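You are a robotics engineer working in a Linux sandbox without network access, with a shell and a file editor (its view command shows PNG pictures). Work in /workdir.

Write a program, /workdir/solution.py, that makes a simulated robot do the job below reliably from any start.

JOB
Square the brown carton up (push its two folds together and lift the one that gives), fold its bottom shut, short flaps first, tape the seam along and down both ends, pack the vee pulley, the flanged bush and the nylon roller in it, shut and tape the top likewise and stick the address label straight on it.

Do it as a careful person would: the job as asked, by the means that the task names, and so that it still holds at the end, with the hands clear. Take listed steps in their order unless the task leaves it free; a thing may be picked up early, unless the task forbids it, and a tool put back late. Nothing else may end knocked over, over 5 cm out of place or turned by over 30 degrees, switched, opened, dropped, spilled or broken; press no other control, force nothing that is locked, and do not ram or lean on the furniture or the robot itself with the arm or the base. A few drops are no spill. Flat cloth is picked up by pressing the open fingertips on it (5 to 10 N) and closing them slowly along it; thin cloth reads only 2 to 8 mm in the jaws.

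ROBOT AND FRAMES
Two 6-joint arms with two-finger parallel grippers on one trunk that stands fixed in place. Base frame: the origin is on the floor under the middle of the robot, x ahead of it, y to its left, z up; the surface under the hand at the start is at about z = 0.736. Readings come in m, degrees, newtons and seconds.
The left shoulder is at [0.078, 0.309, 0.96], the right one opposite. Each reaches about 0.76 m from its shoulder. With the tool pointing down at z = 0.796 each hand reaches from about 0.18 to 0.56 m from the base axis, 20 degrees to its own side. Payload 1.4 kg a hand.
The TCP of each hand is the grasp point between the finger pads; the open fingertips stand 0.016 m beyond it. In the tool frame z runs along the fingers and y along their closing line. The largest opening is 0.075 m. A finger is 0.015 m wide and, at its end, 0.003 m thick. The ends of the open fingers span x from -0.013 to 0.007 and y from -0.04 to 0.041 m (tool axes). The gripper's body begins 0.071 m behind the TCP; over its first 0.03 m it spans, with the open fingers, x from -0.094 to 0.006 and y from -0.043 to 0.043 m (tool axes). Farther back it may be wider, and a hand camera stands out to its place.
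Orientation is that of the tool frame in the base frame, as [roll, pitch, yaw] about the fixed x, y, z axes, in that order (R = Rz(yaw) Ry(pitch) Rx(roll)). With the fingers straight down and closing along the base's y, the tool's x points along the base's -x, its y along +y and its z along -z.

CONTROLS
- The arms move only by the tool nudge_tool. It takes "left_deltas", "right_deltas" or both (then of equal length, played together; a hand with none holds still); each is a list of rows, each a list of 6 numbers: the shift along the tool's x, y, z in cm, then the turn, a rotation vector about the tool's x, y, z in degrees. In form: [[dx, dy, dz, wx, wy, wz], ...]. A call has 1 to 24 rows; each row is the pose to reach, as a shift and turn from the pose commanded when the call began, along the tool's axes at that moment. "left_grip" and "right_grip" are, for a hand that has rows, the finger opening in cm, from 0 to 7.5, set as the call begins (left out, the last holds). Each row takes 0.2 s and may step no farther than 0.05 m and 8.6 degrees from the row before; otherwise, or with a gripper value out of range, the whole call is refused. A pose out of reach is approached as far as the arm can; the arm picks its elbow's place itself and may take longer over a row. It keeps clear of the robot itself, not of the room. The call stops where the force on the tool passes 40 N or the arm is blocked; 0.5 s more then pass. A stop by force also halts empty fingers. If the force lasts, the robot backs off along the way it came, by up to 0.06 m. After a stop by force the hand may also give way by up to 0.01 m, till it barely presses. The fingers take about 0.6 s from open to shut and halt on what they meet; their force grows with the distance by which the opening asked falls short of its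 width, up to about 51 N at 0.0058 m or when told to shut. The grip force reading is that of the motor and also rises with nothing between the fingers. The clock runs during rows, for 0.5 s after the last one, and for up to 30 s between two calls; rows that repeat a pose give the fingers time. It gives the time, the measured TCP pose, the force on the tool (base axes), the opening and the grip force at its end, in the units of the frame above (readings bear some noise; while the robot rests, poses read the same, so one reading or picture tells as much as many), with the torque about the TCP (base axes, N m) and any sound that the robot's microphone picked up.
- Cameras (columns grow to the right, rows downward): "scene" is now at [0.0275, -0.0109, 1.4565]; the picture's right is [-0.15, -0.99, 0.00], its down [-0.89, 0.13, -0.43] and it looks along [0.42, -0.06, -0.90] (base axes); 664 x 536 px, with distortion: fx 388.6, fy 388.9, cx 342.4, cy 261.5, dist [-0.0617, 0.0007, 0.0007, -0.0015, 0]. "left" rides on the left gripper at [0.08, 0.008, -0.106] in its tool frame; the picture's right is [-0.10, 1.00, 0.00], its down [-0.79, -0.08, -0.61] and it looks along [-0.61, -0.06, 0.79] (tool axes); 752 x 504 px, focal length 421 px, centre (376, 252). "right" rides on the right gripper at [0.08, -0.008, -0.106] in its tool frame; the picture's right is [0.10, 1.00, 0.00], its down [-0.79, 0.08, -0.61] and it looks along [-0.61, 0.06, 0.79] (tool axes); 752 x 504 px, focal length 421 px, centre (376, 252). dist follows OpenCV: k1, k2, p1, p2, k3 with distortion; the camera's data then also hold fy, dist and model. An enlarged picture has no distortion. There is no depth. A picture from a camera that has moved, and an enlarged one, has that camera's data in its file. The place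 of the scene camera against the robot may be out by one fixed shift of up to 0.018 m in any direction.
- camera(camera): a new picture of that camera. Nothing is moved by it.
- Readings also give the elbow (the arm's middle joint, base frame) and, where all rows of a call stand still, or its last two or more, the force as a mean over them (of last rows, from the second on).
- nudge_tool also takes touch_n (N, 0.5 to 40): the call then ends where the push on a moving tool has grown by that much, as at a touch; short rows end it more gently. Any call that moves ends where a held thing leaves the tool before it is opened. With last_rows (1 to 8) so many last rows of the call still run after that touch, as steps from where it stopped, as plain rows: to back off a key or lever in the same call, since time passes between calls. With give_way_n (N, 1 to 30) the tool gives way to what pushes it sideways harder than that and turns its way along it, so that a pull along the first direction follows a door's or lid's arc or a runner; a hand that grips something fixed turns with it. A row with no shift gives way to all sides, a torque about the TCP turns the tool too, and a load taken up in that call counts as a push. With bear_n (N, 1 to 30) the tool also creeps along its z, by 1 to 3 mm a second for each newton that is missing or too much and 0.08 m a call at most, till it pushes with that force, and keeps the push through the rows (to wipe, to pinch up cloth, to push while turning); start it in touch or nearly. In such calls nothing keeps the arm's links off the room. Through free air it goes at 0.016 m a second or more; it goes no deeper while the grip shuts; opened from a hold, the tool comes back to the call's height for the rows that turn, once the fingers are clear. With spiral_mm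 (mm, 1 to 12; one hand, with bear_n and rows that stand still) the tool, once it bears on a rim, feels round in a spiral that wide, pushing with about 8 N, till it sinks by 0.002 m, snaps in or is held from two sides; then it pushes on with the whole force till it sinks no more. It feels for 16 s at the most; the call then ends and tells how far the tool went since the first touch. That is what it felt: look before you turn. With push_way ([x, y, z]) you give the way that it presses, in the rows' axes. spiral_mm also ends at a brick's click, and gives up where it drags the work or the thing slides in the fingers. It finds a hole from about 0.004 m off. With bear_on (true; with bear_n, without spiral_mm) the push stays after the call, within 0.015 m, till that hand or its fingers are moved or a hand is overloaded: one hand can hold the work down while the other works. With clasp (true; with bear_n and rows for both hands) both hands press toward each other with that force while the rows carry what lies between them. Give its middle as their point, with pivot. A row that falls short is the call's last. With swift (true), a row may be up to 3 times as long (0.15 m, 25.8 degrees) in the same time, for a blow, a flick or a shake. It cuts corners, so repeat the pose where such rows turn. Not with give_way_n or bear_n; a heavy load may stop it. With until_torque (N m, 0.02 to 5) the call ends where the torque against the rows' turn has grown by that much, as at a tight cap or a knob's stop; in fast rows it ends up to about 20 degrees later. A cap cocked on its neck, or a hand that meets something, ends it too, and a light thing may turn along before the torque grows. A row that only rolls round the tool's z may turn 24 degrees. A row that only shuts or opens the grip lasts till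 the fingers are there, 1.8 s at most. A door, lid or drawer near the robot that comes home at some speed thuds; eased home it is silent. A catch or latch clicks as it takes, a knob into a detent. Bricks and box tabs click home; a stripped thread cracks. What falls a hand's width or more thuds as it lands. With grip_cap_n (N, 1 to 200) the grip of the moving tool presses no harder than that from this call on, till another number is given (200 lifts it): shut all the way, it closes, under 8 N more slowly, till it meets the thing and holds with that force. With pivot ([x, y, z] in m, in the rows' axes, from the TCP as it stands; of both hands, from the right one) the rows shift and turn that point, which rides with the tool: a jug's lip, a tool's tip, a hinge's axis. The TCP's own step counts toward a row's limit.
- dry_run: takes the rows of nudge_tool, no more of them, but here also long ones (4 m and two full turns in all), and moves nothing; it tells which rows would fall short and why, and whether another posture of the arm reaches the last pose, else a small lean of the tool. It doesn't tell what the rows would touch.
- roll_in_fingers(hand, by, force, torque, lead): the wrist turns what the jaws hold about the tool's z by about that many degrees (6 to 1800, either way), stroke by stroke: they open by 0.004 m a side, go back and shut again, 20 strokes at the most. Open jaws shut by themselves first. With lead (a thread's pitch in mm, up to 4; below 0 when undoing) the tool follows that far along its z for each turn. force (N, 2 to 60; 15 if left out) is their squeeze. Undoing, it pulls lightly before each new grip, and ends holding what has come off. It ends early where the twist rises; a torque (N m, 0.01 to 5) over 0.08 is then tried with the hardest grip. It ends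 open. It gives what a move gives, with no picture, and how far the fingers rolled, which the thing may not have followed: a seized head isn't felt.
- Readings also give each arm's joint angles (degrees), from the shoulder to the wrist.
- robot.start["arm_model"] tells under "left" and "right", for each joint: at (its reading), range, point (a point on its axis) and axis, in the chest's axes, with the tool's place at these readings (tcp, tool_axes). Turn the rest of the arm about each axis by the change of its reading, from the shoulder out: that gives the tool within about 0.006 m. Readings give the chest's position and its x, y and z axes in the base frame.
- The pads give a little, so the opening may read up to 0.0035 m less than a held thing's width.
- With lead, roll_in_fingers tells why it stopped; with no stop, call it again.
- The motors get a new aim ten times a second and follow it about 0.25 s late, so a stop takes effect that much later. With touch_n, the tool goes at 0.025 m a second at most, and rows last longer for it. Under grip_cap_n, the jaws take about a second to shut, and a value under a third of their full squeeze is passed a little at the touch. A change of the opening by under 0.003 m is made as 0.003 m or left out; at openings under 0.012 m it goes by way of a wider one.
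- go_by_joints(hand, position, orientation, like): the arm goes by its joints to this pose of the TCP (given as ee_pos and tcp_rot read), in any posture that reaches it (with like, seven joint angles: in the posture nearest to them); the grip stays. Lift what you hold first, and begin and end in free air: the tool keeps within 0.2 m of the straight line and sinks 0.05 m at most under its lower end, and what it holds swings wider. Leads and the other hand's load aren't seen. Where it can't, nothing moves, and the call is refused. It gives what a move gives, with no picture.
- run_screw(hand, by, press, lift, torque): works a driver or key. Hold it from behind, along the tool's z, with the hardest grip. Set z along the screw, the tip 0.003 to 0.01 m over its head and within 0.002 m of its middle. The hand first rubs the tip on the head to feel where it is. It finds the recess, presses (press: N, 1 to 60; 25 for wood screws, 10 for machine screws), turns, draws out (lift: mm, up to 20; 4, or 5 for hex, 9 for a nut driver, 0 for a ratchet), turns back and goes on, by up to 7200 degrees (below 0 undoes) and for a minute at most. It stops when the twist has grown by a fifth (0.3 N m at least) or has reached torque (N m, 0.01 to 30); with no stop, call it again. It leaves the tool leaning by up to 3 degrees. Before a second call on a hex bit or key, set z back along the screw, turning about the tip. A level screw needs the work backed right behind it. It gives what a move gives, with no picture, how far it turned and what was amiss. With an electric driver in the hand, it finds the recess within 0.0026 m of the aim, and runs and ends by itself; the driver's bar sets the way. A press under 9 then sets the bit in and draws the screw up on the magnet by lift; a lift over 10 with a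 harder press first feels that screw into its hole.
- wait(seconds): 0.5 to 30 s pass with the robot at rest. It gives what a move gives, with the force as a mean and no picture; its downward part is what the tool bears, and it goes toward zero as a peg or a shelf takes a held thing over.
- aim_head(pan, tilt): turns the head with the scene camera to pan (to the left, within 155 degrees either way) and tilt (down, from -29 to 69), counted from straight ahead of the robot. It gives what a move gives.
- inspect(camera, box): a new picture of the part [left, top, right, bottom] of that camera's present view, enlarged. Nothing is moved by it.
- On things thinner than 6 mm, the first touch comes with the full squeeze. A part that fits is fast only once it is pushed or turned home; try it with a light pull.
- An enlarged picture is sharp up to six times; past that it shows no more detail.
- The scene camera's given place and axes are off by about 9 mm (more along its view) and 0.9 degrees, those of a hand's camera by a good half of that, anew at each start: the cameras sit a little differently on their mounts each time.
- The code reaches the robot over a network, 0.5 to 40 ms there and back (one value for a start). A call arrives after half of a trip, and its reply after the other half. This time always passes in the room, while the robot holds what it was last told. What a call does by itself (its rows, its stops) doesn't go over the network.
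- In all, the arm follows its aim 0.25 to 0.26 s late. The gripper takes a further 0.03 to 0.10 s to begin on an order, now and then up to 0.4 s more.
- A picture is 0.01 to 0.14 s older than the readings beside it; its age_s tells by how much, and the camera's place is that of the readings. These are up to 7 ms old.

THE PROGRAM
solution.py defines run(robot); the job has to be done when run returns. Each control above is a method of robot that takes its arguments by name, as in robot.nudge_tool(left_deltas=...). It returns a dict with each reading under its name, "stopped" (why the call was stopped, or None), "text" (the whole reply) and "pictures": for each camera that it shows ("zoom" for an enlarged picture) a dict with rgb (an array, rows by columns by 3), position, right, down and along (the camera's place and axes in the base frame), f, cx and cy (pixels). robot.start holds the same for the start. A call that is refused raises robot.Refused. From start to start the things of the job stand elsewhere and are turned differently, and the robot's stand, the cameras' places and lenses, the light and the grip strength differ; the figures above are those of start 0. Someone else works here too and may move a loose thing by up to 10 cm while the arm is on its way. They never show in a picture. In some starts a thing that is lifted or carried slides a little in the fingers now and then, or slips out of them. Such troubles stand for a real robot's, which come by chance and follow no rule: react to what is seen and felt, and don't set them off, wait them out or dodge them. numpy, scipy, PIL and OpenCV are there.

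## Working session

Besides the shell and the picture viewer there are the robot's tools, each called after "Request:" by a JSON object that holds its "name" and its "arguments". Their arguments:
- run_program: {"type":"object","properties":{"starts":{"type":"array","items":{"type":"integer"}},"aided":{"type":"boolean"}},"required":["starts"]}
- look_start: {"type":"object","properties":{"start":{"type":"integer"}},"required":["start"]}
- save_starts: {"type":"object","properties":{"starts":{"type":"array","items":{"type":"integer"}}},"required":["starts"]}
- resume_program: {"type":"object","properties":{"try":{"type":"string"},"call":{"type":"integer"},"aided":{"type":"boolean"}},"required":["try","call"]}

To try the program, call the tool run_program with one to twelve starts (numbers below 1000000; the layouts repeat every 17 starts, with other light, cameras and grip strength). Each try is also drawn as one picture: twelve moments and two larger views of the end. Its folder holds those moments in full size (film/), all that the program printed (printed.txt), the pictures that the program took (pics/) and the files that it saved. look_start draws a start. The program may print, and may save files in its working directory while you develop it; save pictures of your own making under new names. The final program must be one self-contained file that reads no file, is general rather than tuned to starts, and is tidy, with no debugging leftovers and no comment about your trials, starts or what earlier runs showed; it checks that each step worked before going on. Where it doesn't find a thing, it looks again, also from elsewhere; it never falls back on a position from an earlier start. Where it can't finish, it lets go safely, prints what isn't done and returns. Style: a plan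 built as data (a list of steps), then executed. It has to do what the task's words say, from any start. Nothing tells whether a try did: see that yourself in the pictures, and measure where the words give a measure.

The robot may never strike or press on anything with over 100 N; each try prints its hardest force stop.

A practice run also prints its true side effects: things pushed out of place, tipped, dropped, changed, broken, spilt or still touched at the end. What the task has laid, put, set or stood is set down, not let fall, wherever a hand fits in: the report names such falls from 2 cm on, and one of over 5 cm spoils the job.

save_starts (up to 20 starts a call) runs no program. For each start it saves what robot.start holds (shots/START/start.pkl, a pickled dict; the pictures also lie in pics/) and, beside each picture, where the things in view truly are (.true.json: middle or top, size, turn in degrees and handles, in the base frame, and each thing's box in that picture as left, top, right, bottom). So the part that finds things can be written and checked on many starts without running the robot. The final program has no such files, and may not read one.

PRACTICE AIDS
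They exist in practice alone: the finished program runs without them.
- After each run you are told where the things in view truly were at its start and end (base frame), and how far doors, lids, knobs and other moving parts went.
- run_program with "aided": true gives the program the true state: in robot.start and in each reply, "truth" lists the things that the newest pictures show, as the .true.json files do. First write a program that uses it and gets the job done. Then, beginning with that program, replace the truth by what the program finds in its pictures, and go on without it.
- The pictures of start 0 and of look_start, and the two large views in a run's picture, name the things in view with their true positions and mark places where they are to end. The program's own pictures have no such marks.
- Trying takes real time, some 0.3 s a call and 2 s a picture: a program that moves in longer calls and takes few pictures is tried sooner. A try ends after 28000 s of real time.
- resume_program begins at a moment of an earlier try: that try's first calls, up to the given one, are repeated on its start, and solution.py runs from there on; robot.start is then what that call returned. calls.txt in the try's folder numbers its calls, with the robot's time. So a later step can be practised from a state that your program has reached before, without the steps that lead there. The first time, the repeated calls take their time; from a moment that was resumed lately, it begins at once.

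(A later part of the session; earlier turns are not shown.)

View /workdir/my/s128a.png

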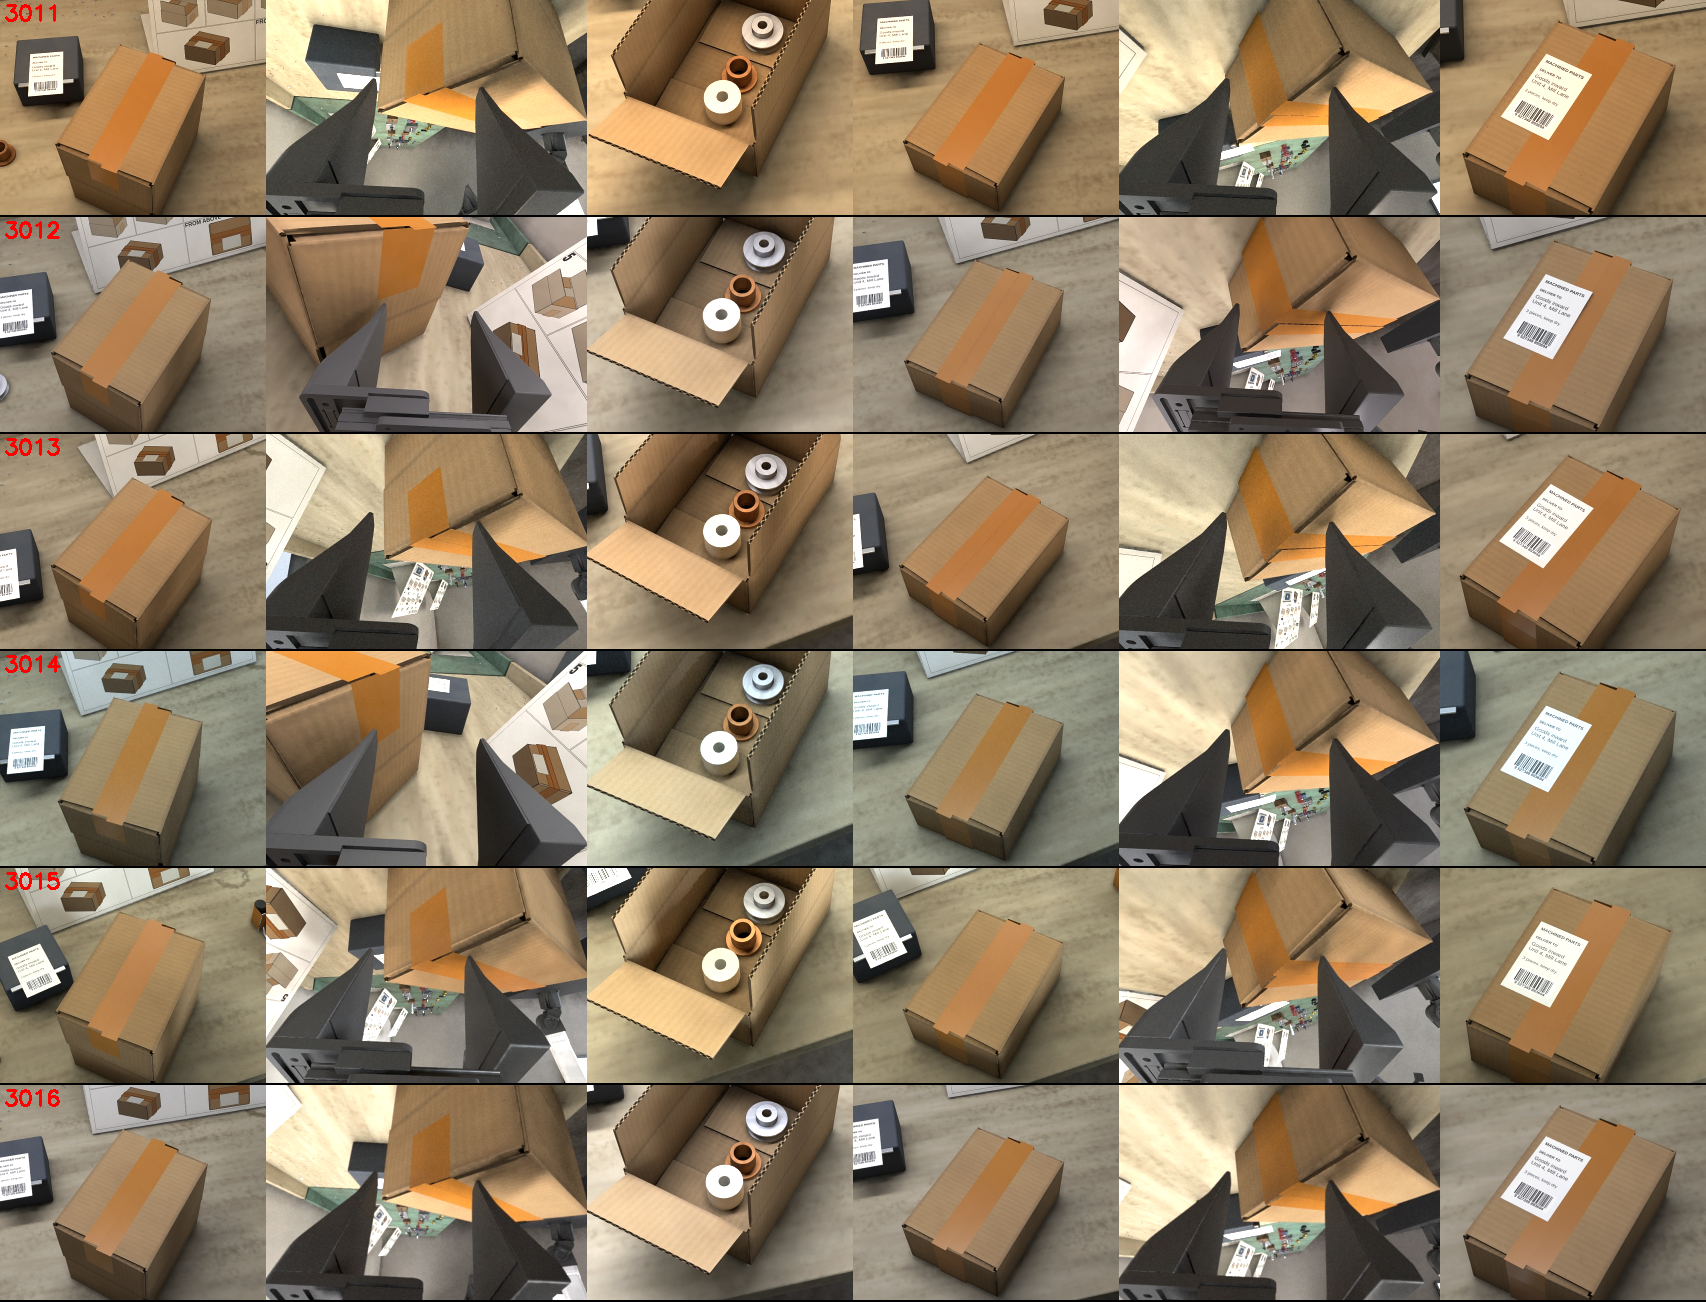

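View /workdir/my/s128b.png

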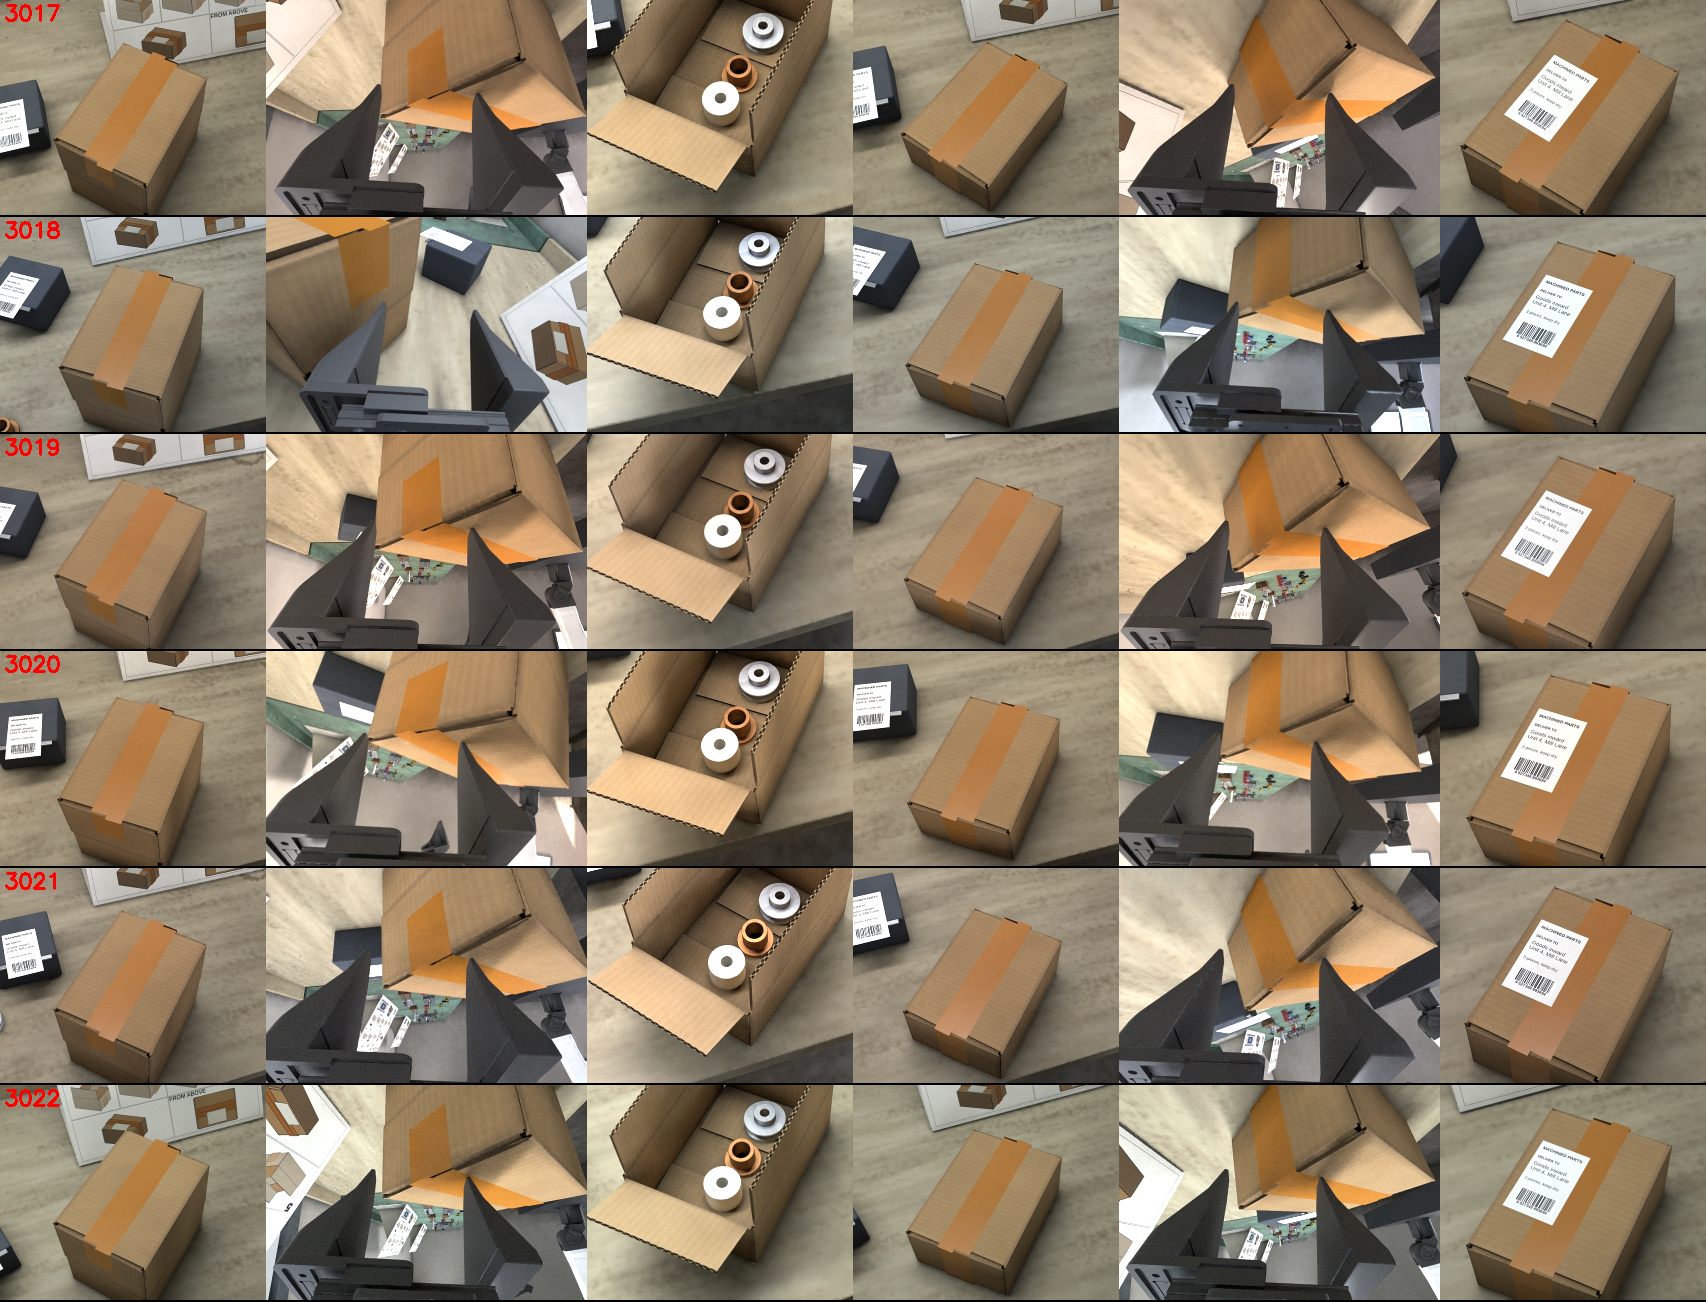

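Request:
{"name": "run_program", "arguments": {"starts": [3023,3024,3025,3026,3027,70001,140005,280013,420021,560033,700041,840055]}}

```text
start 3023: the program ran to its end; ended at 1350 s after 675 calls; force stops 0; side effects: none; picture: runs/129_start3023/film.png
truly, at the start (base frame, m): brown carton middle [0.435, -0.176, 0.742], turned -84.0 degrees; vee pulley middle [0.313, 0.13, 0.754], turned -100.0 degrees; brown carton inside top [0.393, -0.18, 0.819], turned -84.0 degrees; flanged bush middle [0.455, 0.051, 0.755], turned 112.0 degrees; nylon roller middle [0.555, -0.031, 0.756], turned 145.0 degrees; address label middle [0.487, 0.188, 0.815], turned -100.0 degrees; top nut middle [0.333, 0.515, 0.747], turned 96.0 degrees; brown carton left bottom flap middle [0.349, -0.154, 0.748], turned to 0.0 degrees (shut 90.0, open 0.0); die spring middle [0.441, 0.486, 0.765], turned -84.0 degrees; brown carton front bottom flap middle [0.349, -0.185, 0.742], turned to 0.0 degrees (shut 90.0, open 0.0); brown carton left wall middle [0.431, -0.146, 0.748], turned to 2.0 degrees (shut 90.0, open 0.0); brown carton back bottom flap middle [0.365, -0.334, 0.751], turned to 0.0 degrees (shut 90.0, open 0.0); backing plate middle [0.419, 0.604, 0.75], turned -87.0 degrees; strip guide middle [0.292, 0.667, 0.746], turned -78.0 degrees; brown carton back wall middle [0.45, -0.325, 0.751], turned to 178.0 degrees (shut 90.0, open 0.0); brown carton left top flap middle [0.513, -0.137, 0.748], turned to 0.0 degrees (shut 90.0, open 0.0)
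truly, at the end (base frame, m): brown carton middle [0.407, -0.125, 0.79], turned 138.0 degrees; nylon roller middle [0.419, -0.042, 0.763], turned 116.0 degrees; address label middle [0.478, -0.043, 0.84], turned -133.0 degrees; die spring middle [0.441, 0.486, 0.765], turned -84.0 degrees; top nut middle [0.333, 0.515, 0.747], turned 96.0 degrees; headed punch middle [0.524, 0.56, 0.778], turned -84.0 degrees; backing plate middle [0.419, 0.604, 0.75], turned -87.0 degrees; headed punch middle [0.519, 0.609, 0.778], turned -84.0 degrees; punch block middle [0.522, 0.585, 0.754], turned -84.0 degrees; label feeder middle [0.519, 0.182, 0.778], turned -100.0 degrees
truly, parts that move: brown carton left bottom flap turns from 90 (shut) to 0 (open) degrees: 0 at the start, -4.7 to 157.8 on the way, 89.7 at the end; brown carton front bottom flap turns from 90 (shut) to 0 (open) degrees: 0 at the start, -0.7 to 90.5 on the way, 90 at the end; brown carton left wall turns from 90 (shut) to 0 (open) degrees: 2 at the start, 2 to 135 on the way, 87.6 at the end; brown carton back bottom flap turns from 90 (shut) to 0 (open) degrees: 0 at the start, -19.8 to 90.5 on the way, 90 at the end; brown carton back wall turns from 90 (shut) to 0 (open) degrees: 178 at the start, 45 to 178 on the way, 92.4 at the end; brown carton left top flap turns from 90 (shut) to 0 (open) degrees: 0 at the start, -1.3 to 139.8 on the way, 90 at the end; brown carton front top flap turns from 90 (shut) to 0 (open) degrees: 0 at the start, -1.7 to 90.3 on the way, 90.2 at the end; brown carton back top flap turns from 90 (shut) to 0 (open) degrees: 0 at the start, -2.9 to 90.3 on the way, 90.3 at the end
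Attempt 1 to make room for the carton did not work: the nylon roller is not where it was.
The carton is packed, taped and labelled.

start 3024: the program ran to its end; ended at 1362 s after 677 calls; force stops 0; side effects: none; picture: runs/129_start3024/film.png
truly, at the start (base frame, m): brown carton middle [0.494, -0.17, 0.733], turned -57.0 degrees; vee pulley middle [0.344, -0.015, 0.745], turned 47.0 degrees; brown carton inside top [0.459, -0.193, 0.809], turned -57.0 degrees; flanged bush middle [0.392, 0.083, 0.746], turned 37.0 degrees; nylon roller middle [0.347, 0.16, 0.747], turned 145.0 degrees; address label middle [0.556, 0.063, 0.806], turned -102.0 degrees; brown carton left bottom flap middle [0.409, -0.189, 0.739], turned to 0.0 degrees (shut 90.0, open 0.0); brown carton front bottom flap middle [0.422, -0.217, 0.733], turned to 0.0 degrees (shut 90.0, open 0.0); brown carton left wall middle [0.478, -0.145, 0.739], turned to 2.0 degrees (shut 90.0, open 0.0); top nut middle [0.378, 0.483, 0.738], turned 93.0 degrees; brown carton back bottom flap middle [0.504, -0.343, 0.742], turned to 0.0 degrees (shut 90.0, open 0.0); die spring middle [0.485, 0.448, 0.756], turned -87.0 degrees; brown carton left top flap middle [0.547, -0.1, 0.739], turned to 0.0 degrees (shut 90.0, open 0.0); brown carton back wall middle [0.576, -0.296, 0.742], turned to 178.0 degrees (shut 90.0, open 0.0); brown carton front top flap middle [0.567, -0.123, 0.733], turned to 0.0 degrees (shut 90.0, open 0.0); strip guide middle [0.347, 0.637, 0.736], turned -81.0 degrees
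truly, at the end (base frame, m): brown carton middle [0.358, -0.173, 0.781], turned 133.0 degrees; nylon roller middle [0.378, -0.09, 0.754], turned 125.0 degrees; address label middle [0.436, -0.096, 0.831], turned -137.0 degrees; top nut middle [0.378, 0.483, 0.738], turned 93.0 degrees; die spring middle [0.485, 0.448, 0.756], turned -87.0 degrees; backing plate middle [0.47, 0.567, 0.741], turned -90.0 degrees; headed punch middle [0.572, 0.517, 0.768], turned -87.0 degrees; strip guide middle [0.347, 0.637, 0.736], turned -81.0 degrees; headed punch middle [0.57, 0.567, 0.768], turned -87.0 degrees; punch block middle [0.571, 0.542, 0.745], turned -87.0 degrees; red tape gun middle [0.533, -0.599, 0.76], turned 26.0 degrees; brown carton front top flap middle [0.386, -0.147, 0.829], turned to 90.2 degrees (shut 90.0, open 0.0)
truly, parts that move: brown carton left bottom flap turns from 90 (shut) to 0 (open) degrees: 0 at the start, -3.8 to 157.5 on the way, 89.7 at the end; brown carton front bottom flap turns from 90 (shut) to 0 (open) degrees: 0 at the start, -0.1 to 90.5 on the way, 90 at the end; brown carton left wall turns from 90 (shut) to 0 (open) degrees: 2 at the start, 2 to 135 on the way, 87.5 at the end; brown carton back bottom flap turns from 90 (shut) to 0 (open) degrees: 0 at the start, -18.5 to 90.5 on the way, 90 at the end; brown carton left top flap turns from 90 (shut) to 0 (open) degrees: 0 at the start, -1.6 to 139.8 on the way, 89.9 at the end; brown carton back wall turns from 90 (shut) to 0 (open) degrees: 178 at the start, 45 to 178 on the way, 92.5 at the end; brown carton front top flap turns from 90 (shut) to 0 (open) degrees: 0 at the start, -0.6 to 90.3 on the way, 90.2 at the end; brown carton back top flap turns from 90 (shut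) to 0 (open) degrees: 0 at the start, -1.4 to 89.7 on the way, 89.7 at the end
The carton is packed, taped and labelled.

start 3025: the program ran to its end; ended at 1313 s after 645 calls; force stops 0; side effects: none; picture: runs/129_start3025/film.png
truly, at the start (base frame, m): vee pulley middle [0.353, -0.112, 0.762], turned -144.0 degrees; brown carton inside top [0.488, -0.235, 0.826], turned -132.0 degrees; flanged bush middle [0.542, 0.141, 0.763], turned 5.0 degrees; nylon roller middle [0.394, 0.21, 0.764], turned 155.0 degrees; address label middle [0.629, 0.028, 0.823], turned -103.0 degrees; top nut middle [0.42, 0.448, 0.755], turned 89.0 degrees; brown carton back bottom flap middle [0.355, -0.318, 0.759], turned to 0.0 degrees (shut 90.0, open 0.0); die spring middle [0.524, 0.406, 0.773], turned -91.0 degrees; strip guide middle [0.399, 0.604, 0.753], turned -85.0 degrees; brown carton back wall middle [0.419, -0.375, 0.759], turned to 178.0 degrees (shut 90.0, open 0.0); brown carton front bottom flap middle [0.455, -0.206, 0.75], turned to 0.0 degrees (shut 90.0, open 0.0); brown carton left bottom flap middle [0.478, -0.186, 0.756], turned to 0.0 degrees (shut 90.0, open 0.0); backing plate middle [0.517, 0.526, 0.758], turned -94.0 degrees; brown carton left wall middle [0.539, -0.241, 0.756], turned to 2.0 degrees (shut 90.0, open 0.0); brown carton back top flap middle [0.484, -0.433, 0.759], turned to 0.0 degrees (shut 90.0, open 0.0); headed punch middle [0.616, 0.469, 0.785], turned -91.0 degrees
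truly, at the end (base frame, m): brown carton middle [0.373, -0.204, 0.798], turned 134.0 degrees; vee pulley middle [0.468, -0.198, 0.769], turned -133.0 degrees; nylon roller middle [0.394, -0.121, 0.772], turned 124.0 degrees; address label middle [0.448, -0.124, 0.848], turned -135.0 degrees; top nut middle [0.42, 0.448, 0.755], turned 89.0 degrees; die spring middle [0.524, 0.406, 0.773], turned -91.0 degrees; strip guide middle [0.399, 0.604, 0.753], turned -85.0 degrees; backing plate middle [0.517, 0.526, 0.758], turned -94.0 degrees; headed punch middle [0.616, 0.469, 0.785], turned -91.0 degrees; headed punch middle [0.617, 0.519, 0.785], turned -91.0 degrees; punch block middle [0.616, 0.494, 0.762], turned -91.0 degrees; red tape gun middle [0.514, -0.669, 0.777], turned -15.0 degrees; brown carton front top flap middle [0.4, -0.177, 0.846], turned to 90.2 degrees (shut 90.0, open 0.0); brown carton left top flap middle [0.472, -0.198, 0.842], turned to 89.9 degrees (shut 90.0, open 0.0); die shoe middle [0.506, 0.717, 0.772], turned -91.0 degrees
truly, parts that move: brown carton back bottom flap turns from 90 (shut) to 0 (open) degrees: 0 at the start, -19.5 to 90.4 on the way, 90 at the end; brown carton back wall turns from 90 (shut) to 0 (open) degrees: 178 at the start, 45 to 178 on the way, 92.5 at the end; brown carton front bottom flap turns from 90 (shut) to 0 (open) degrees: 0 at the start, -0.7 to 90.4 on the way, 90 at the end; brown carton left bottom flap turns from 90 (shut) to 0 (open) degrees: 0 at the start, -5.3 to 157 on the way, 89.7 at the end; brown carton left wall turns from 90 (shut) to 0 (open) degrees: 2 at the start, 2 to 135 on the way, 87.5 at the end; brown carton back top flap turns from 90 (shut) to 0 (open) degrees: 0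 at the start, -0.6 to 89.9 on the way, 89.9 at the end; brown carton right bottom flap turns from 90 (shut) to 0 (open) degrees: -0 at the start, -1.5 to 155.2 on the way, 89.7 at the end; brown carton left top flap turns from 90 (shut) to 0 (open) degrees: 0 at the start, -1.6 to 139.8 on the way, 89.9 at the end
The carton is packed, taped and labelled.

start 3026: the program ran to its end; ended at 1436 s after 707 calls; force stops 0; side effects: none; picture: runs/129_start3026/film.png
truly, at the start (base frame, m): brown carton middle [0.361, -0.171, 0.742], turned -105.0 degrees; vee pulley middle [0.318, 0.02, 0.754], turned -1.0 degrees; brown carton inside top [0.32, -0.159, 0.818], turned -105.0 degrees; flanged bush middle [0.392, 0.043, 0.755], turned -118.0 degrees; nylon roller middle [0.286, 0.132, 0.756], turned 162.0 degrees; address label middle [0.454, 0.148, 0.815], turned -85.0 degrees; brown carton left wall middle [0.369, -0.142, 0.748], turned to 2.0 degrees (shut 90.0, open 0.0); brown carton front bottom flap middle [0.278, -0.148, 0.742], turned to 0.0 degrees (shut 90.0, open 0.0); brown carton back wall middle [0.321, -0.315, 0.751], turned to 178.0 degrees (shut 90.0, open 0.0); brown carton left bottom flap middle [0.289, -0.12, 0.748], turned to 0.0 degrees (shut 90.0, open 0.0); brown carton back bottom flap middle [0.238, -0.292, 0.751], turned to 0.0 degrees (shut 90.0, open 0.0); brown carton front top flap middle [0.444, -0.194, 0.742], turned to 0.0 degrees (shut 90.0, open 0.0); brown carton left top flap middle [0.448, -0.164, 0.748], turned to 0.0 degrees (shut 90.0, open 0.0); brown carton back top flap middle [0.404, -0.338, 0.751], turned to 0.0 degrees (shut 90.0, open 0.0); label feeder middle [0.487, 0.151, 0.777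], turned -85.0 degrees; leaflet middle [0.654, -0.189, 0.873], turned -92.0 degrees
truly, at the end (base frame, m): brown carton middle [0.334, -0.217, 0.79], turned 135.0 degrees; nylon roller middle [0.35, -0.136, 0.763], turned -139.0 degrees; address label middle [0.411, -0.137, 0.841], turned -136.0 degrees; top nut middle [0.36, 0.481, 0.747], turned 87.0 degrees; die spring middle [0.463, 0.437, 0.765], turned -93.0 degrees; red tape gun middle [0.385, -0.556, 0.769], turned -1.0 degrees; backing plate middle [0.459, 0.557, 0.75], turned -96.0 degrees; headed punch middle [0.556, 0.497, 0.777], turned -93.0 degrees; headed punch middle [0.559, 0.547, 0.777], turned -93.0 degrees; punch block middle [0.557, 0.522, 0.754], turned -93.0 degrees; label feeder middle [0.487, 0.15, 0.777], turned -85.0 degrees; brown carton front top flap middle [0.361, -0.19, 0.838], turned to 90.2 degrees (shut 90.0, open 0.0); brown carton left top flap middle [0.434, -0.21, 0.834], turned to 89.9 degrees (shut 90.0, open 0.0)
truly, parts that move: brown carton left wall turns from 90 (shut) to 0 (open) degrees: 2 at the start, 2 to 135 on the way, 87.7 at the end; brown carton front bottom flap turns from 90 (shut) to 0 (open) degrees: 0 at the start, -0.2 to 90.5 on the way, 90 at the end; brown carton back wall turns from 90 (shut) to 0 (open) degrees: 178 at the start, 45 to 178 on the way, 92.3 at the end; brown carton left bottom flap turns from 90 (shut) to 0 (open) degrees: 0 at the start, -5.5 to 157.7 on the way, 89.7 at the end; brown carton back bottom flap turns from 90 (shut) to 0 (open) degrees: 0 at the start, -17.9 to 90.4 on the way, 90 at the end; brown carton front top flap turns from 90 (shut) to 0 (open) degrees: 0 at the start, -1.2 to 90.3 on the way, 90.2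 at the end; brown carton left top flap turns from 90 (shut) to 0 (open) degrees: 0 at the start, -1.5 to 139.8 on the way, 89.9 at the end; brown carton back top flap turns from 90 (shut) to 0 (open) degrees: 0 at the start, -0.9 to 89 on the way, 89 at the end
Attempt 1 to make room for the carton did not work: the nylon roller is not where it was.
The carton is packed, taped and labelled.

start 3027: the program ran to its end; ended at 1376 s after 691 calls; force stops 0; side effects: none; picture: runs/129_start3027/film.png
truly, at the start (base frame, m): brown carton middle [0.49, -0.159, 0.744], turned -65.0 degrees; vee pulley middle [0.414, 0.057, 0.756], turned 175.0 degrees; brown carton inside top [0.452, -0.177, 0.82], turned -65.0 degrees; flanged bush middle [0.535, 0.022, 0.757], turned -169.0 degrees; nylon roller middle [0.341, -0.032, 0.758], turned 177.0 degrees; address label middle [0.506, 0.164, 0.817], turned -95.0 degrees; brown carton left bottom flap middle [0.403, -0.167, 0.75], turned to 0.0 degrees (shut 90.0, open 0.0); brown carton front bottom flap middle [0.412, -0.196, 0.744], turned to 0.0 degrees (shut 90.0, open 0.0); brown carton left wall middle [0.477, -0.132, 0.75], turned to 2.0 degrees (shut 90.0, open 0.0); brown carton back bottom flap middle [0.476, -0.331, 0.753], turned to 0.0 degrees (shut 90.0, open 0.0); top nut middle [0.449, 0.536, 0.749], turned 88.0 degrees; brown carton back wall middle [0.554, -0.295, 0.753], turned to 178.0 degrees (shut 90.0, open 0.0); brown carton left top flap middle [0.552, -0.097, 0.75], turned to 0.0 degrees (shut 90.0, open 0.0); brown carton front top flap middle [0.568, -0.122, 0.744], turned to 0.0 degrees (shut 90.0, open 0.0); die spring middle [0.553, 0.493, 0.767], turned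 -92.0 degrees; brown carton back top flap middle [0.632, -0.258, 0.753], turned to 0.0 degrees (shut 90.0, open 0.0)
truly, at the end (base frame, m): brown carton middle [0.395, -0.129, 0.792], turned 137.0 degrees; nylon roller middle [0.41, -0.046, 0.765], turned 178.0 degrees; address label middle [0.469, -0.046, 0.842], turned -133.0 degrees; top nut middle [0.449, 0.536, 0.749], turned 88.0 degrees; die spring middle [0.553, 0.493, 0.767], turned -92.0 degrees; red tape gun middle [0.501, -0.592, 0.771], turned -3.0 degrees; strip guide middle [0.428, 0.692, 0.747], turned -86.0 degrees; backing plate middle [0.546, 0.614, 0.752], turned -95.0 degrees; headed punch middle [0.644, 0.556, 0.779], turned -92.0 degrees; label feeder middle [0.539, 0.161, 0.779], turned -95.0 degrees
truly, parts that move: brown carton left bottom flap turns from 90 (shut) to 0 (open) degrees: 0 at the start, -5.3 to 159.1 on the way, 89.7 at the end; brown carton front bottom flap turns from 90 (shut) to 0 (open) degrees: 0 at the start, -0.6 to 90.5 on the way, 90 at the end; brown carton left wall turns from 90 (shut) to 0 (open) degrees: 2 at the start, 2 to 135 on the way, 87.5 at the end; brown carton back bottom flap turns from 90 (shut) to 0 (open) degrees: 0 at the start, -17.2 to 90.5 on the way, 90 at the end; brown carton back wall turns from 90 (shut) to 0 (open) degrees: 178 at the start, 45 to 178 on the way, 92.5 at the end; brown carton left top flap turns from 90 (shut) to 0 (open) degrees: 0 at the start, -1.1 to 139.8 on the way, 90 at the end; brown carton front top flap turns from 90 (shut) to 0 (open) degrees: 0 at the start, -1.7 to 90.3 on the way, 90.2 at the end; brown carton back top flap turns from 90 (shut) to 0 (open) degrees: 0 at the start, -1 to 90.3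 on the way, 90.3 at the end
Attempt 1 to make room for the carton did not work: the fingers missed the nylon roller.
The carton is packed, taped and labelled.

start 70001: the program ran to its end; ended at 1304 s after 641 calls; force stops 0; side effects: none; picture: runs/129_start70001/film.png
truly, at the start (base frame, m): brown carton middle [0.52, -0.141, 0.747], turned -87.0 degrees; vee pulley middle [0.545, 0.205, 0.759], turned -44.0 degrees; brown carton inside top [0.478, -0.143, 0.823], turned -87.0 degrees; flanged bush middle [0.379, 0.166, 0.76], turned -139.0 degrees; nylon roller middle [0.642, 0.016, 0.761], turned 109.0 degrees; address label middle [0.635, 0.12, 0.82], turned -87.0 degrees; brown carton front bottom flap middle [0.433, -0.145, 0.747], turned to 0.0 degrees (shut 90.0, open 0.0); brown carton left bottom flap middle [0.436, -0.115, 0.753], turned to 0.0 degrees (shut 90.0, open 0.0); brown carton back bottom flap middle [0.441, -0.295, 0.756], turned to 0.0 degrees (shut 90.0, open 0.0); top nut middle [0.441, 0.531, 0.752], turned 93.0 degrees; brown carton left wall middle [0.518, -0.111, 0.753], turned to 2.0 degrees (shut 90.0, open 0.0); brown carton back wall middle [0.527, -0.29, 0.756], turned to 178.0 degrees (shut 90.0, open 0.0); brown carton left top flap middle [0.6, -0.107, 0.753], turned to 0.0 degrees (shut 90.0, open 0.0); strip guide middle [0.408, 0.685, 0.75], turned -81.0 degrees; brown carton front top flap middle [0.606, -0.136, 0.747], turned to 0.0 degrees (shut 90.0, open 0.0); die spring middle [0.548, 0.496, 0.77], turned -87.0 degrees
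truly, at the end (base frame, m): brown carton middle [0.426, -0.14, 0.795], turned 142.0 degrees; nylon roller middle [0.434, -0.057, 0.768], turned 86.0 degrees; address label middle [0.494, -0.049, 0.845], turned -128.0 degrees; top nut middle [0.441, 0.531, 0.752], turned 93.0 degrees; die spring middle [0.548, 0.496, 0.77], turned -87.0 degrees; strip guide middle [0.408, 0.685, 0.75], turned -81.0 degrees; backing plate middle [0.532, 0.616, 0.755], turned -90.0 degrees; headed punch middle [0.634, 0.566, 0.782], turned -87.0 degrees; red tape gun middle [0.574, -0.551, 0.774], turned 12.0 degrees; headed punch middle [0.632, 0.616, 0.782], turned -87.0 degrees; punch block middle [0.633, 0.591, 0.759], turned -87.0 degrees
truly, parts that move: brown carton front bottom flap turns from 90 (shut) to 0 (open) degrees: 0 at the start, -0.9 to 90.6 on the way, 90 at the end; brown carton left bottom flap turns from 90 (shut) to 0 (open) degrees: 0 at the start, -5.3 to 159.4 on the way, 89.7 at the end; brown carton back bottom flap turns from 90 (shut) to 0 (open) degrees: 0 at the start, -19.7 to 90.5 on the way, 90 at the end; brown carton left wall turns from 90 (shut) to 0 (open) degrees: 2 at the start, 2 to 135 on the way, 87.5 at the end; brown carton back wall turns from 90 (shut) to 0 (open) degrees: 178 at the start, 45 to 178 on the way, 92.5 at the end; brown carton left top flap turns from 90 (shut) to 0 (open) degrees: 0 at the start, -1.3 to 139.8 on the way, 90 at the end; brown carton front top flap turns from 90 (shut) to 0 (open) degrees: 0 at the start, -1.1 to 90.3 on the way, 90.2 at the end; brown carton back top flap turns from 90 (shut) to 0 (open) degrees: 0 at the start, -2 to 90.3 on the way, 90.3 at the end
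The carton is packed, taped and labelled.

start 140005: the program ran to its end; ended at 1370 s after 677 calls; force stops 0; side effects: none; picture: runs/129_start140005/film.png
truly, at the start (base frame, m): brown carton middle [0.444, -0.143, 0.75], turned -64.0 degrees; vee pulley middle [0.631, -0.001, 0.763], turned 40.0 degrees; brown carton inside top [0.406, -0.161, 0.827], turned -64.0 degrees; flanged bush middle [0.31, 0.046, 0.764], turned 29.0 degrees; nylon roller middle [0.485, 0.077, 0.765], turned -112.0 degrees; address label middle [0.642, 0.157, 0.824], turned -117.0 degrees; brown carton left bottom flap middle [0.356, -0.151, 0.757], turned to 0.0 degrees (shut 90.0, open 0.0); brown carton front bottom flap middle [0.366, -0.18, 0.75], turned to 0.0 degrees (shut 90.0, open 0.0); brown carton back bottom flap middle [0.431, -0.315, 0.76], turned to 0.0 degrees (shut 90.0, open 0.0); brown carton left wall middle [0.431, -0.115, 0.757], turned to 2.0 degrees (shut 90.0, open 0.0); brown carton back wall middle [0.509, -0.277, 0.76], turned to 178.0 degrees (shut 90.0, open 0.0); top nut middle [0.416, 0.556, 0.756], turned 91.0 degrees; brown carton left top flap middle [0.505, -0.079, 0.757], turned to 0.0 degrees (shut 90.0, open 0.0); brown carton front top flap middle [0.521, -0.105, 0.75], turned to 0.0 degrees (shut 90.0, open 0.0); brown carton back top flap middle [0.587, -0.24, 0.76], turned to 0.0 degrees (shut 90.0, open 0.0); die spring middle [0.522, 0.518, 0.774], turned -89.0 degrees
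truly, at the end (base frame, m): brown carton middle [0.402, -0.133, 0.799], turned 136.0 degrees; nylon roller middle [0.418, -0.05, 0.772], turned -88.0 degrees; address label middle [0.475, -0.05, 0.849], turned -134.0 degrees; top nut middle [0.416, 0.556, 0.756], turned 91.0 degrees; die spring middle [0.522, 0.518, 0.774], turned -89.0 degrees; red tape gun middle [0.506, -0.522, 0.778], turned -5.0 degrees; backing plate middle [0.509, 0.638, 0.759], turned -92.0 degrees; headed punch middle [0.611, 0.586, 0.786], turned -89.0 degrees; strip guide middle [0.388, 0.71, 0.754], turned -83.0 degrees; headed punch middle [0.609, 0.636, 0.786], turned -89.0 degrees; punch block middle [0.61, 0.611, 0.763], turned -89.0 degrees
truly, parts that move: brown carton left bottom flap turns from 90 (shut) to 0 (open) degrees: 0 at the start, -7 to 158.5 on the way, 89.7 at the end; brown carton front bottom flap turns from 90 (shut) to 0 (open) degrees: 0 at the start, -0.7 to 90.6 on the way, 90 at the end; brown carton back bottom flap turns from 90 (shut) to 0 (open) degrees: 0 at the start, -19.6 to 90.6 on the way, 90 at the end; brown carton left wall turns from 90 (shut) to 0 (open) degrees: 2 at the start, 2 to 135 on the way, 87.9 at the end; brown carton back wall turns from 90 (shut) to 0 (open) degrees: 178 at the start, 45 to 178 on the way, 92.1 at the end; brown carton left top flap turns from 90 (shut) to 0 (open) degrees: 0 at the start, -2.1 to 142.6 on the way, 90 at the end; brown carton front top flap turns from 90 (shut) to 0 (open) degrees: 0 at the start, -2.6 to 90.3 on the way, 90.2 at the end; brown carton back top flap turns from 90 (shut) to 0 (open) degrees: 0 at the start, -1.4 to 90.3 on the way, 90.3 at the end
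The carton is packed, taped and labelled.

start 280013: the program ran to its end; ended at 1388 s after 670 calls; force stops 0; side effects: none; picture: runs/129_start280013/film.png
truly, at the start (base frame, m): brown carton middle [0.444, -0.187, 0.733], turned -96.0 degrees; vee pulley middle [0.332, 0.139, 0.746], turned -128.0 degrees; brown carton inside top [0.403, -0.182, 0.81], turned -96.0 degrees; flanged bush middle [0.434, 0.184, 0.747], turned 146.0 degrees; nylon roller middle [0.451, 0.069, 0.748], turned -34.0 degrees; address label middle [0.555, 0.074, 0.807], turned -75.0 degrees; brown carton left bottom flap middle [0.366, -0.148, 0.74], turned to 0.0 degrees (shut 90.0, open 0.0); brown carton front bottom flap middle [0.359, -0.178, 0.733], turned to 0.0 degrees (shut 90.0, open 0.0); brown carton back bottom flap middle [0.343, -0.327, 0.743], turned to 0.0 degrees (shut 90.0, open 0.0); brown carton left wall middle [0.448, -0.157, 0.74], turned to 2.0 degrees (shut 90.0, open 0.0); label feeder middle [0.587, 0.083, 0.769], turned -75.0 degrees; brown carton back wall middle [0.429, -0.336, 0.743], turned to 178.0 degrees (shut 90.0, open 0.0); brown carton left top flap middle [0.53, -0.165, 0.74], turned to 0.0 degrees (shut 90.0, open 0.0); brown carton front top flap middle [0.53, -0.196, 0.733], turned to 0.0 degrees (shut 90.0, open 0.0); brown carton back top flap middle [0.515, -0.345, 0.743], turned to 0.0 degrees (shut 90.0, open 0.0)
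truly, at the end (base frame, m): brown carton middle [0.366, -0.247, 0.782], turned 139.0 degrees; nylon roller middle [0.378, -0.164, 0.755], turned -83.0 degrees; address label middle [0.438, -0.16, 0.832], turned -131.0 degrees; top nut middle [0.378, 0.557, 0.739], turned 94.0 degrees; die spring middle [0.485, 0.524, 0.757], turned -86.0 degrees; brown carton front top flap middle [0.391, -0.219, 0.83], turned to 90.2 degrees (shut 90.0, open 0.0); headed punch middle [0.571, 0.595, 0.769], turned -86.0 degrees; backing plate middle [0.468, 0.643, 0.742], turned -89.0 degrees; brown carton left top flap middle [0.465, -0.233, 0.826], turned to 90.0 degrees (shut 90.0, open 0.0); strip guide middle [0.343, 0.71, 0.737], turned -80.0 degrees; headed punch middle [0.568, 0.645, 0.769], turned -86.0 degrees; punch block middle [0.569, 0.62, 0.746], turned -86.0 degrees; brown carton left wall middle [0.495, -0.257, 0.782], turned to 87.6 degrees (shut 90.0, open 0.0); brown carton right top flap middle [0.363, -0.141, 0.826], turned to 90.0 degrees (shut 90.0, open 0.0)
truly, parts that move: brown carton left bottom flap turns from 90 (shut) to 0 (open) degrees: 0 at the start, -5.5 to 156.6 on the way, 89.7 at the end; brown carton front bottom flap turns from 90 (shut) to 0 (open) degrees: 0 at the start, 0 to 90.5 on the way, 90 at the end; brown carton back bottom flap turns from 90 (shut) to 0 (open) degrees: 0 at the start, -19.3 to 90.5 on the way, 90 at the end; brown carton left wall turns from 90 (shut) to 0 (open) degrees: 2 at the start, 2 to 135 on the way, 87.6 at the end; brown carton back wall turns from 90 (shut) to 0 (open) degrees: 178 at the start, 45 to 178 on the way, 92.4 at the end; brown carton left top flap turns from 90 (shut) to 0 (open)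 degrees: 0 at the start, -1.8 to 139.8 on the way, 90 at the end; brown carton front top flap turns from 90 (shut) to 0 (open) degrees: 0 at the start, -1.5 to 90.3 on the way, 90.2 at the end; brown carton back top flap turns from 90 (shut) to 0 (open) degrees: 0 at the start, -1.1 to 90.3 on the way, 90.3 at the end
The carton is packed, taped and labelled.

start 420021: the program ran to its end; ended at 1334 s after 663 calls; force stops 0; side effects: none; picture: runs/129_start420021/film.png
truly, at the start (base frame, m): vee pulley middle [0.494, 0.066, 0.758], turned 146.0 degrees; brown carton inside top [0.399, -0.102, 0.823], turned -128.0 degrees; flanged bush middle [0.532, 0.156, 0.759], turned 103.0 degrees; nylon roller middle [0.389, 0.07, 0.76], turned -55.0 degrees; address label middle [0.642, 0.051, 0.82], turned -98.0 degrees; brown carton back bottom flap middle [0.272, -0.192, 0.755], turned to 0.0 degrees (shut 90.0, open 0.0); brown carton front bottom flap middle [0.364, -0.074, 0.746], turned to 0.0 degrees (shut 90.0, open 0.0); brown carton left bottom flap middle [0.386, -0.053, 0.753], turned to 0.0 degrees (shut 90.0, open 0.0); brown carton back wall middle [0.339, -0.245, 0.755], turned to 178.0 degrees (shut 90.0, open 0.0); brown carton left wall middle [0.451, -0.104, 0.753], turned to 2.0 degrees (shut 90.0, open 0.0); brown carton back top flap middle [0.407, -0.299, 0.755], turned to 0.0 degrees (shut 90.0, open 0.0); brown carton front top flap middle [0.5, -0.181, 0.746], turned to 0.0 degrees (shut 90.0, open 0.0); brown carton left top flap middle [0.516, -0.155, 0.753], turned to 0.0 degrees (shut 90.0, open 0.0); top nut middle [0.446, 0.558, 0.751], turned 84.0 degrees; die spring middle [0.546, 0.507, 0.769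], turned -96.0 degrees; strip guide middle [0.438, 0.715, 0.75], turned -90.0 degrees
truly, at the end (base frame, m): brown carton middle [0.404, -0.179, 0.794], turned 138.0 degrees; nylon roller middle [0.416, -0.093, 0.768], turned -101.0 degrees; address label middle [0.474, -0.094, 0.844], turned -134.0 degrees; red tape gun middle [0.398, -0.518, 0.773], turned 10.0 degrees; top nut middle [0.446, 0.558, 0.751], turned 84.0 degrees; die spring middle [0.546, 0.507, 0.769], turned -96.0 degrees; backing plate middle [0.549, 0.628, 0.754], turned -99.0 degrees; strip guide middle [0.438, 0.715, 0.75], turned -90.0 degrees; headed punch middle [0.643, 0.562, 0.782], turned -96.0 degrees; brown carton front top flap middle [0.429, -0.151, 0.842], turned to 90.2 degrees (shut 90.0, open 0.0)
truly, parts that move: brown carton back bottom flap turns from 90 (shut) to 0 (open) degrees: 0 at the start, -19.7 to 90.5 on the way, 90 at the end; brown carton front bottom flap turns from 90 (shut) to 0 (open) degrees: 0 at the start, -0.9 to 90.5 on the way, 90 at the end; brown carton left bottom flap turns from 90 (shut) to 0 (open) degrees: 0 at the start, -7.3 to 157 on the way, 89.7 at the end; brown carton back wall turns from 90 (shut) to 0 (open) degrees: 178 at the start, 45 to 178 on the way, 92.4 at the end; brown carton left wall turns from 90 (shut) to 0 (open) degrees: 2 at the start, 2 to 135 on the way, 87.6 at the end; brown carton back top flap turns from 90 (shut) to 0 (open) degrees: 0 at the start, -1.9 to 90.3 on the way, 90.3 at the end; brown carton front top flap turns from 90 (shut) to 0 (open) degrees: 0 at the start, -1.4 to 90.3 on the way, 90.2 at the end; brown carton left top flap turns from 90 (shut) to 0 (open) degrees: 0 at the start, -1.3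 to 139.8 on the way, 90 at the end
The carton is packed, taped and labelled.

start 560033: the program ran to its end; ended at 1437 s after 712 calls; force stops 0; side effects: none; picture: runs/129_start560033/film.png
truly, at the start (base frame, m): vee pulley middle [0.494, 0.066, 0.758], turned 146.0 degrees; brown carton inside top [0.399, -0.102, 0.823], turned -128.0 degrees; flanged bush middle [0.532, 0.156, 0.759], turned 103.0 degrees; nylon roller middle [0.389, 0.07, 0.76], turned -55.0 degrees; address label middle [0.642, 0.051, 0.819], turned -98.0 degrees; brown carton back wall middle [0.339, -0.245, 0.755], turned to 178.0 degrees (shut 90.0, open 0.0); brown carton back bottom flap middle [0.272, -0.192, 0.755], turned to 0.0 degrees (shut 90.0, open 0.0); brown carton back top flap middle [0.407, -0.299, 0.755], turned to 0.0 degrees (shut 90.0, open 0.0); brown carton front bottom flap middle [0.364, -0.074, 0.746], turned to 0.0 degrees (shut 90.0, open 0.0); brown carton left wall middle [0.451, -0.104, 0.753], turned to 2.0 degrees (shut 90.0, open 0.0); brown carton left bottom flap middle [0.386, -0.053, 0.753], turned to 0.0 degrees (shut 90.0, open 0.0); brown carton front top flap middle [0.5, -0.181, 0.746], turned to 0.0 degrees (shut 90.0, open 0.0); brown carton left top flap middle [0.516, -0.155, 0.753], turned to 0.0 degrees (shut 90.0, open 0.0); top nut middle [0.446, 0.558, 0.751], turned 84.0 degrees; die spring middle [0.546, 0.507, 0.769], turned -96.0 degrees; strip guide middle [0.438, 0.715, 0.75], turned -90.0 degrees
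truly, at the end (base frame, m): brown carton middle [0.393, -0.142, 0.794], turned 140.0 degrees; nylon roller middle [0.401, -0.055, 0.767], turned -98.0 degrees; address label middle [0.462, -0.053, 0.844], turned -129.0 degrees; red tape gun middle [0.4, -0.517, 0.773], turned 10.0 degrees; top nut middle [0.446, 0.558, 0.751], turned 84.0 degrees; die spring middle [0.546, 0.507, 0.769], turned -96.0 degrees; backing plate middle [0.549, 0.628, 0.754], turned -99.0 degrees; strip guide middle [0.438, 0.715, 0.75], turned -90.0 degrees; headed punch middle [0.643, 0.562, 0.782], turned -96.0 degrees
truly, parts that move: brown carton back wall turns from 90 (shut) to 0 (open) degrees: 178 at the start, 45 to 178 on the way, 92.5 at the end; brown carton back bottom flap turns from 90 (shut) to 0 (open) degrees: 0 at the start, -20 to 90.4 on the way, 90 at the end; brown carton back top flap turns from 90 (shut) to 0 (open) degrees: 0 at the start, -2.3 to 90.3 on the way, 90.3 at the end; brown carton front bottom flap turns from 90 (shut) to 0 (open) degrees: 0 at the start, -0.6 to 90.5 on the way, 90 at the end; brown carton left wall turns from 90 (shut) to 0 (open) degrees: 2 at the start, 2 to 135 on the way, 87.5 at the end; brown carton left bottom flap turns from 90 (shut) to 0 (open) degrees: 0 at the start, -6.7 to 158.3 on the way, 89.7 at the end; brown carton front top flap turns from 90 (shut) to 0 (open) degrees: 0 at the start, -0.4 to 90.3 on the way, 90.2 at the end; brown carton left top flap turns from 90 (shut) to 0 (open) degrees: 0 at the start, -1 to 139.8 on the way, 90 at the end
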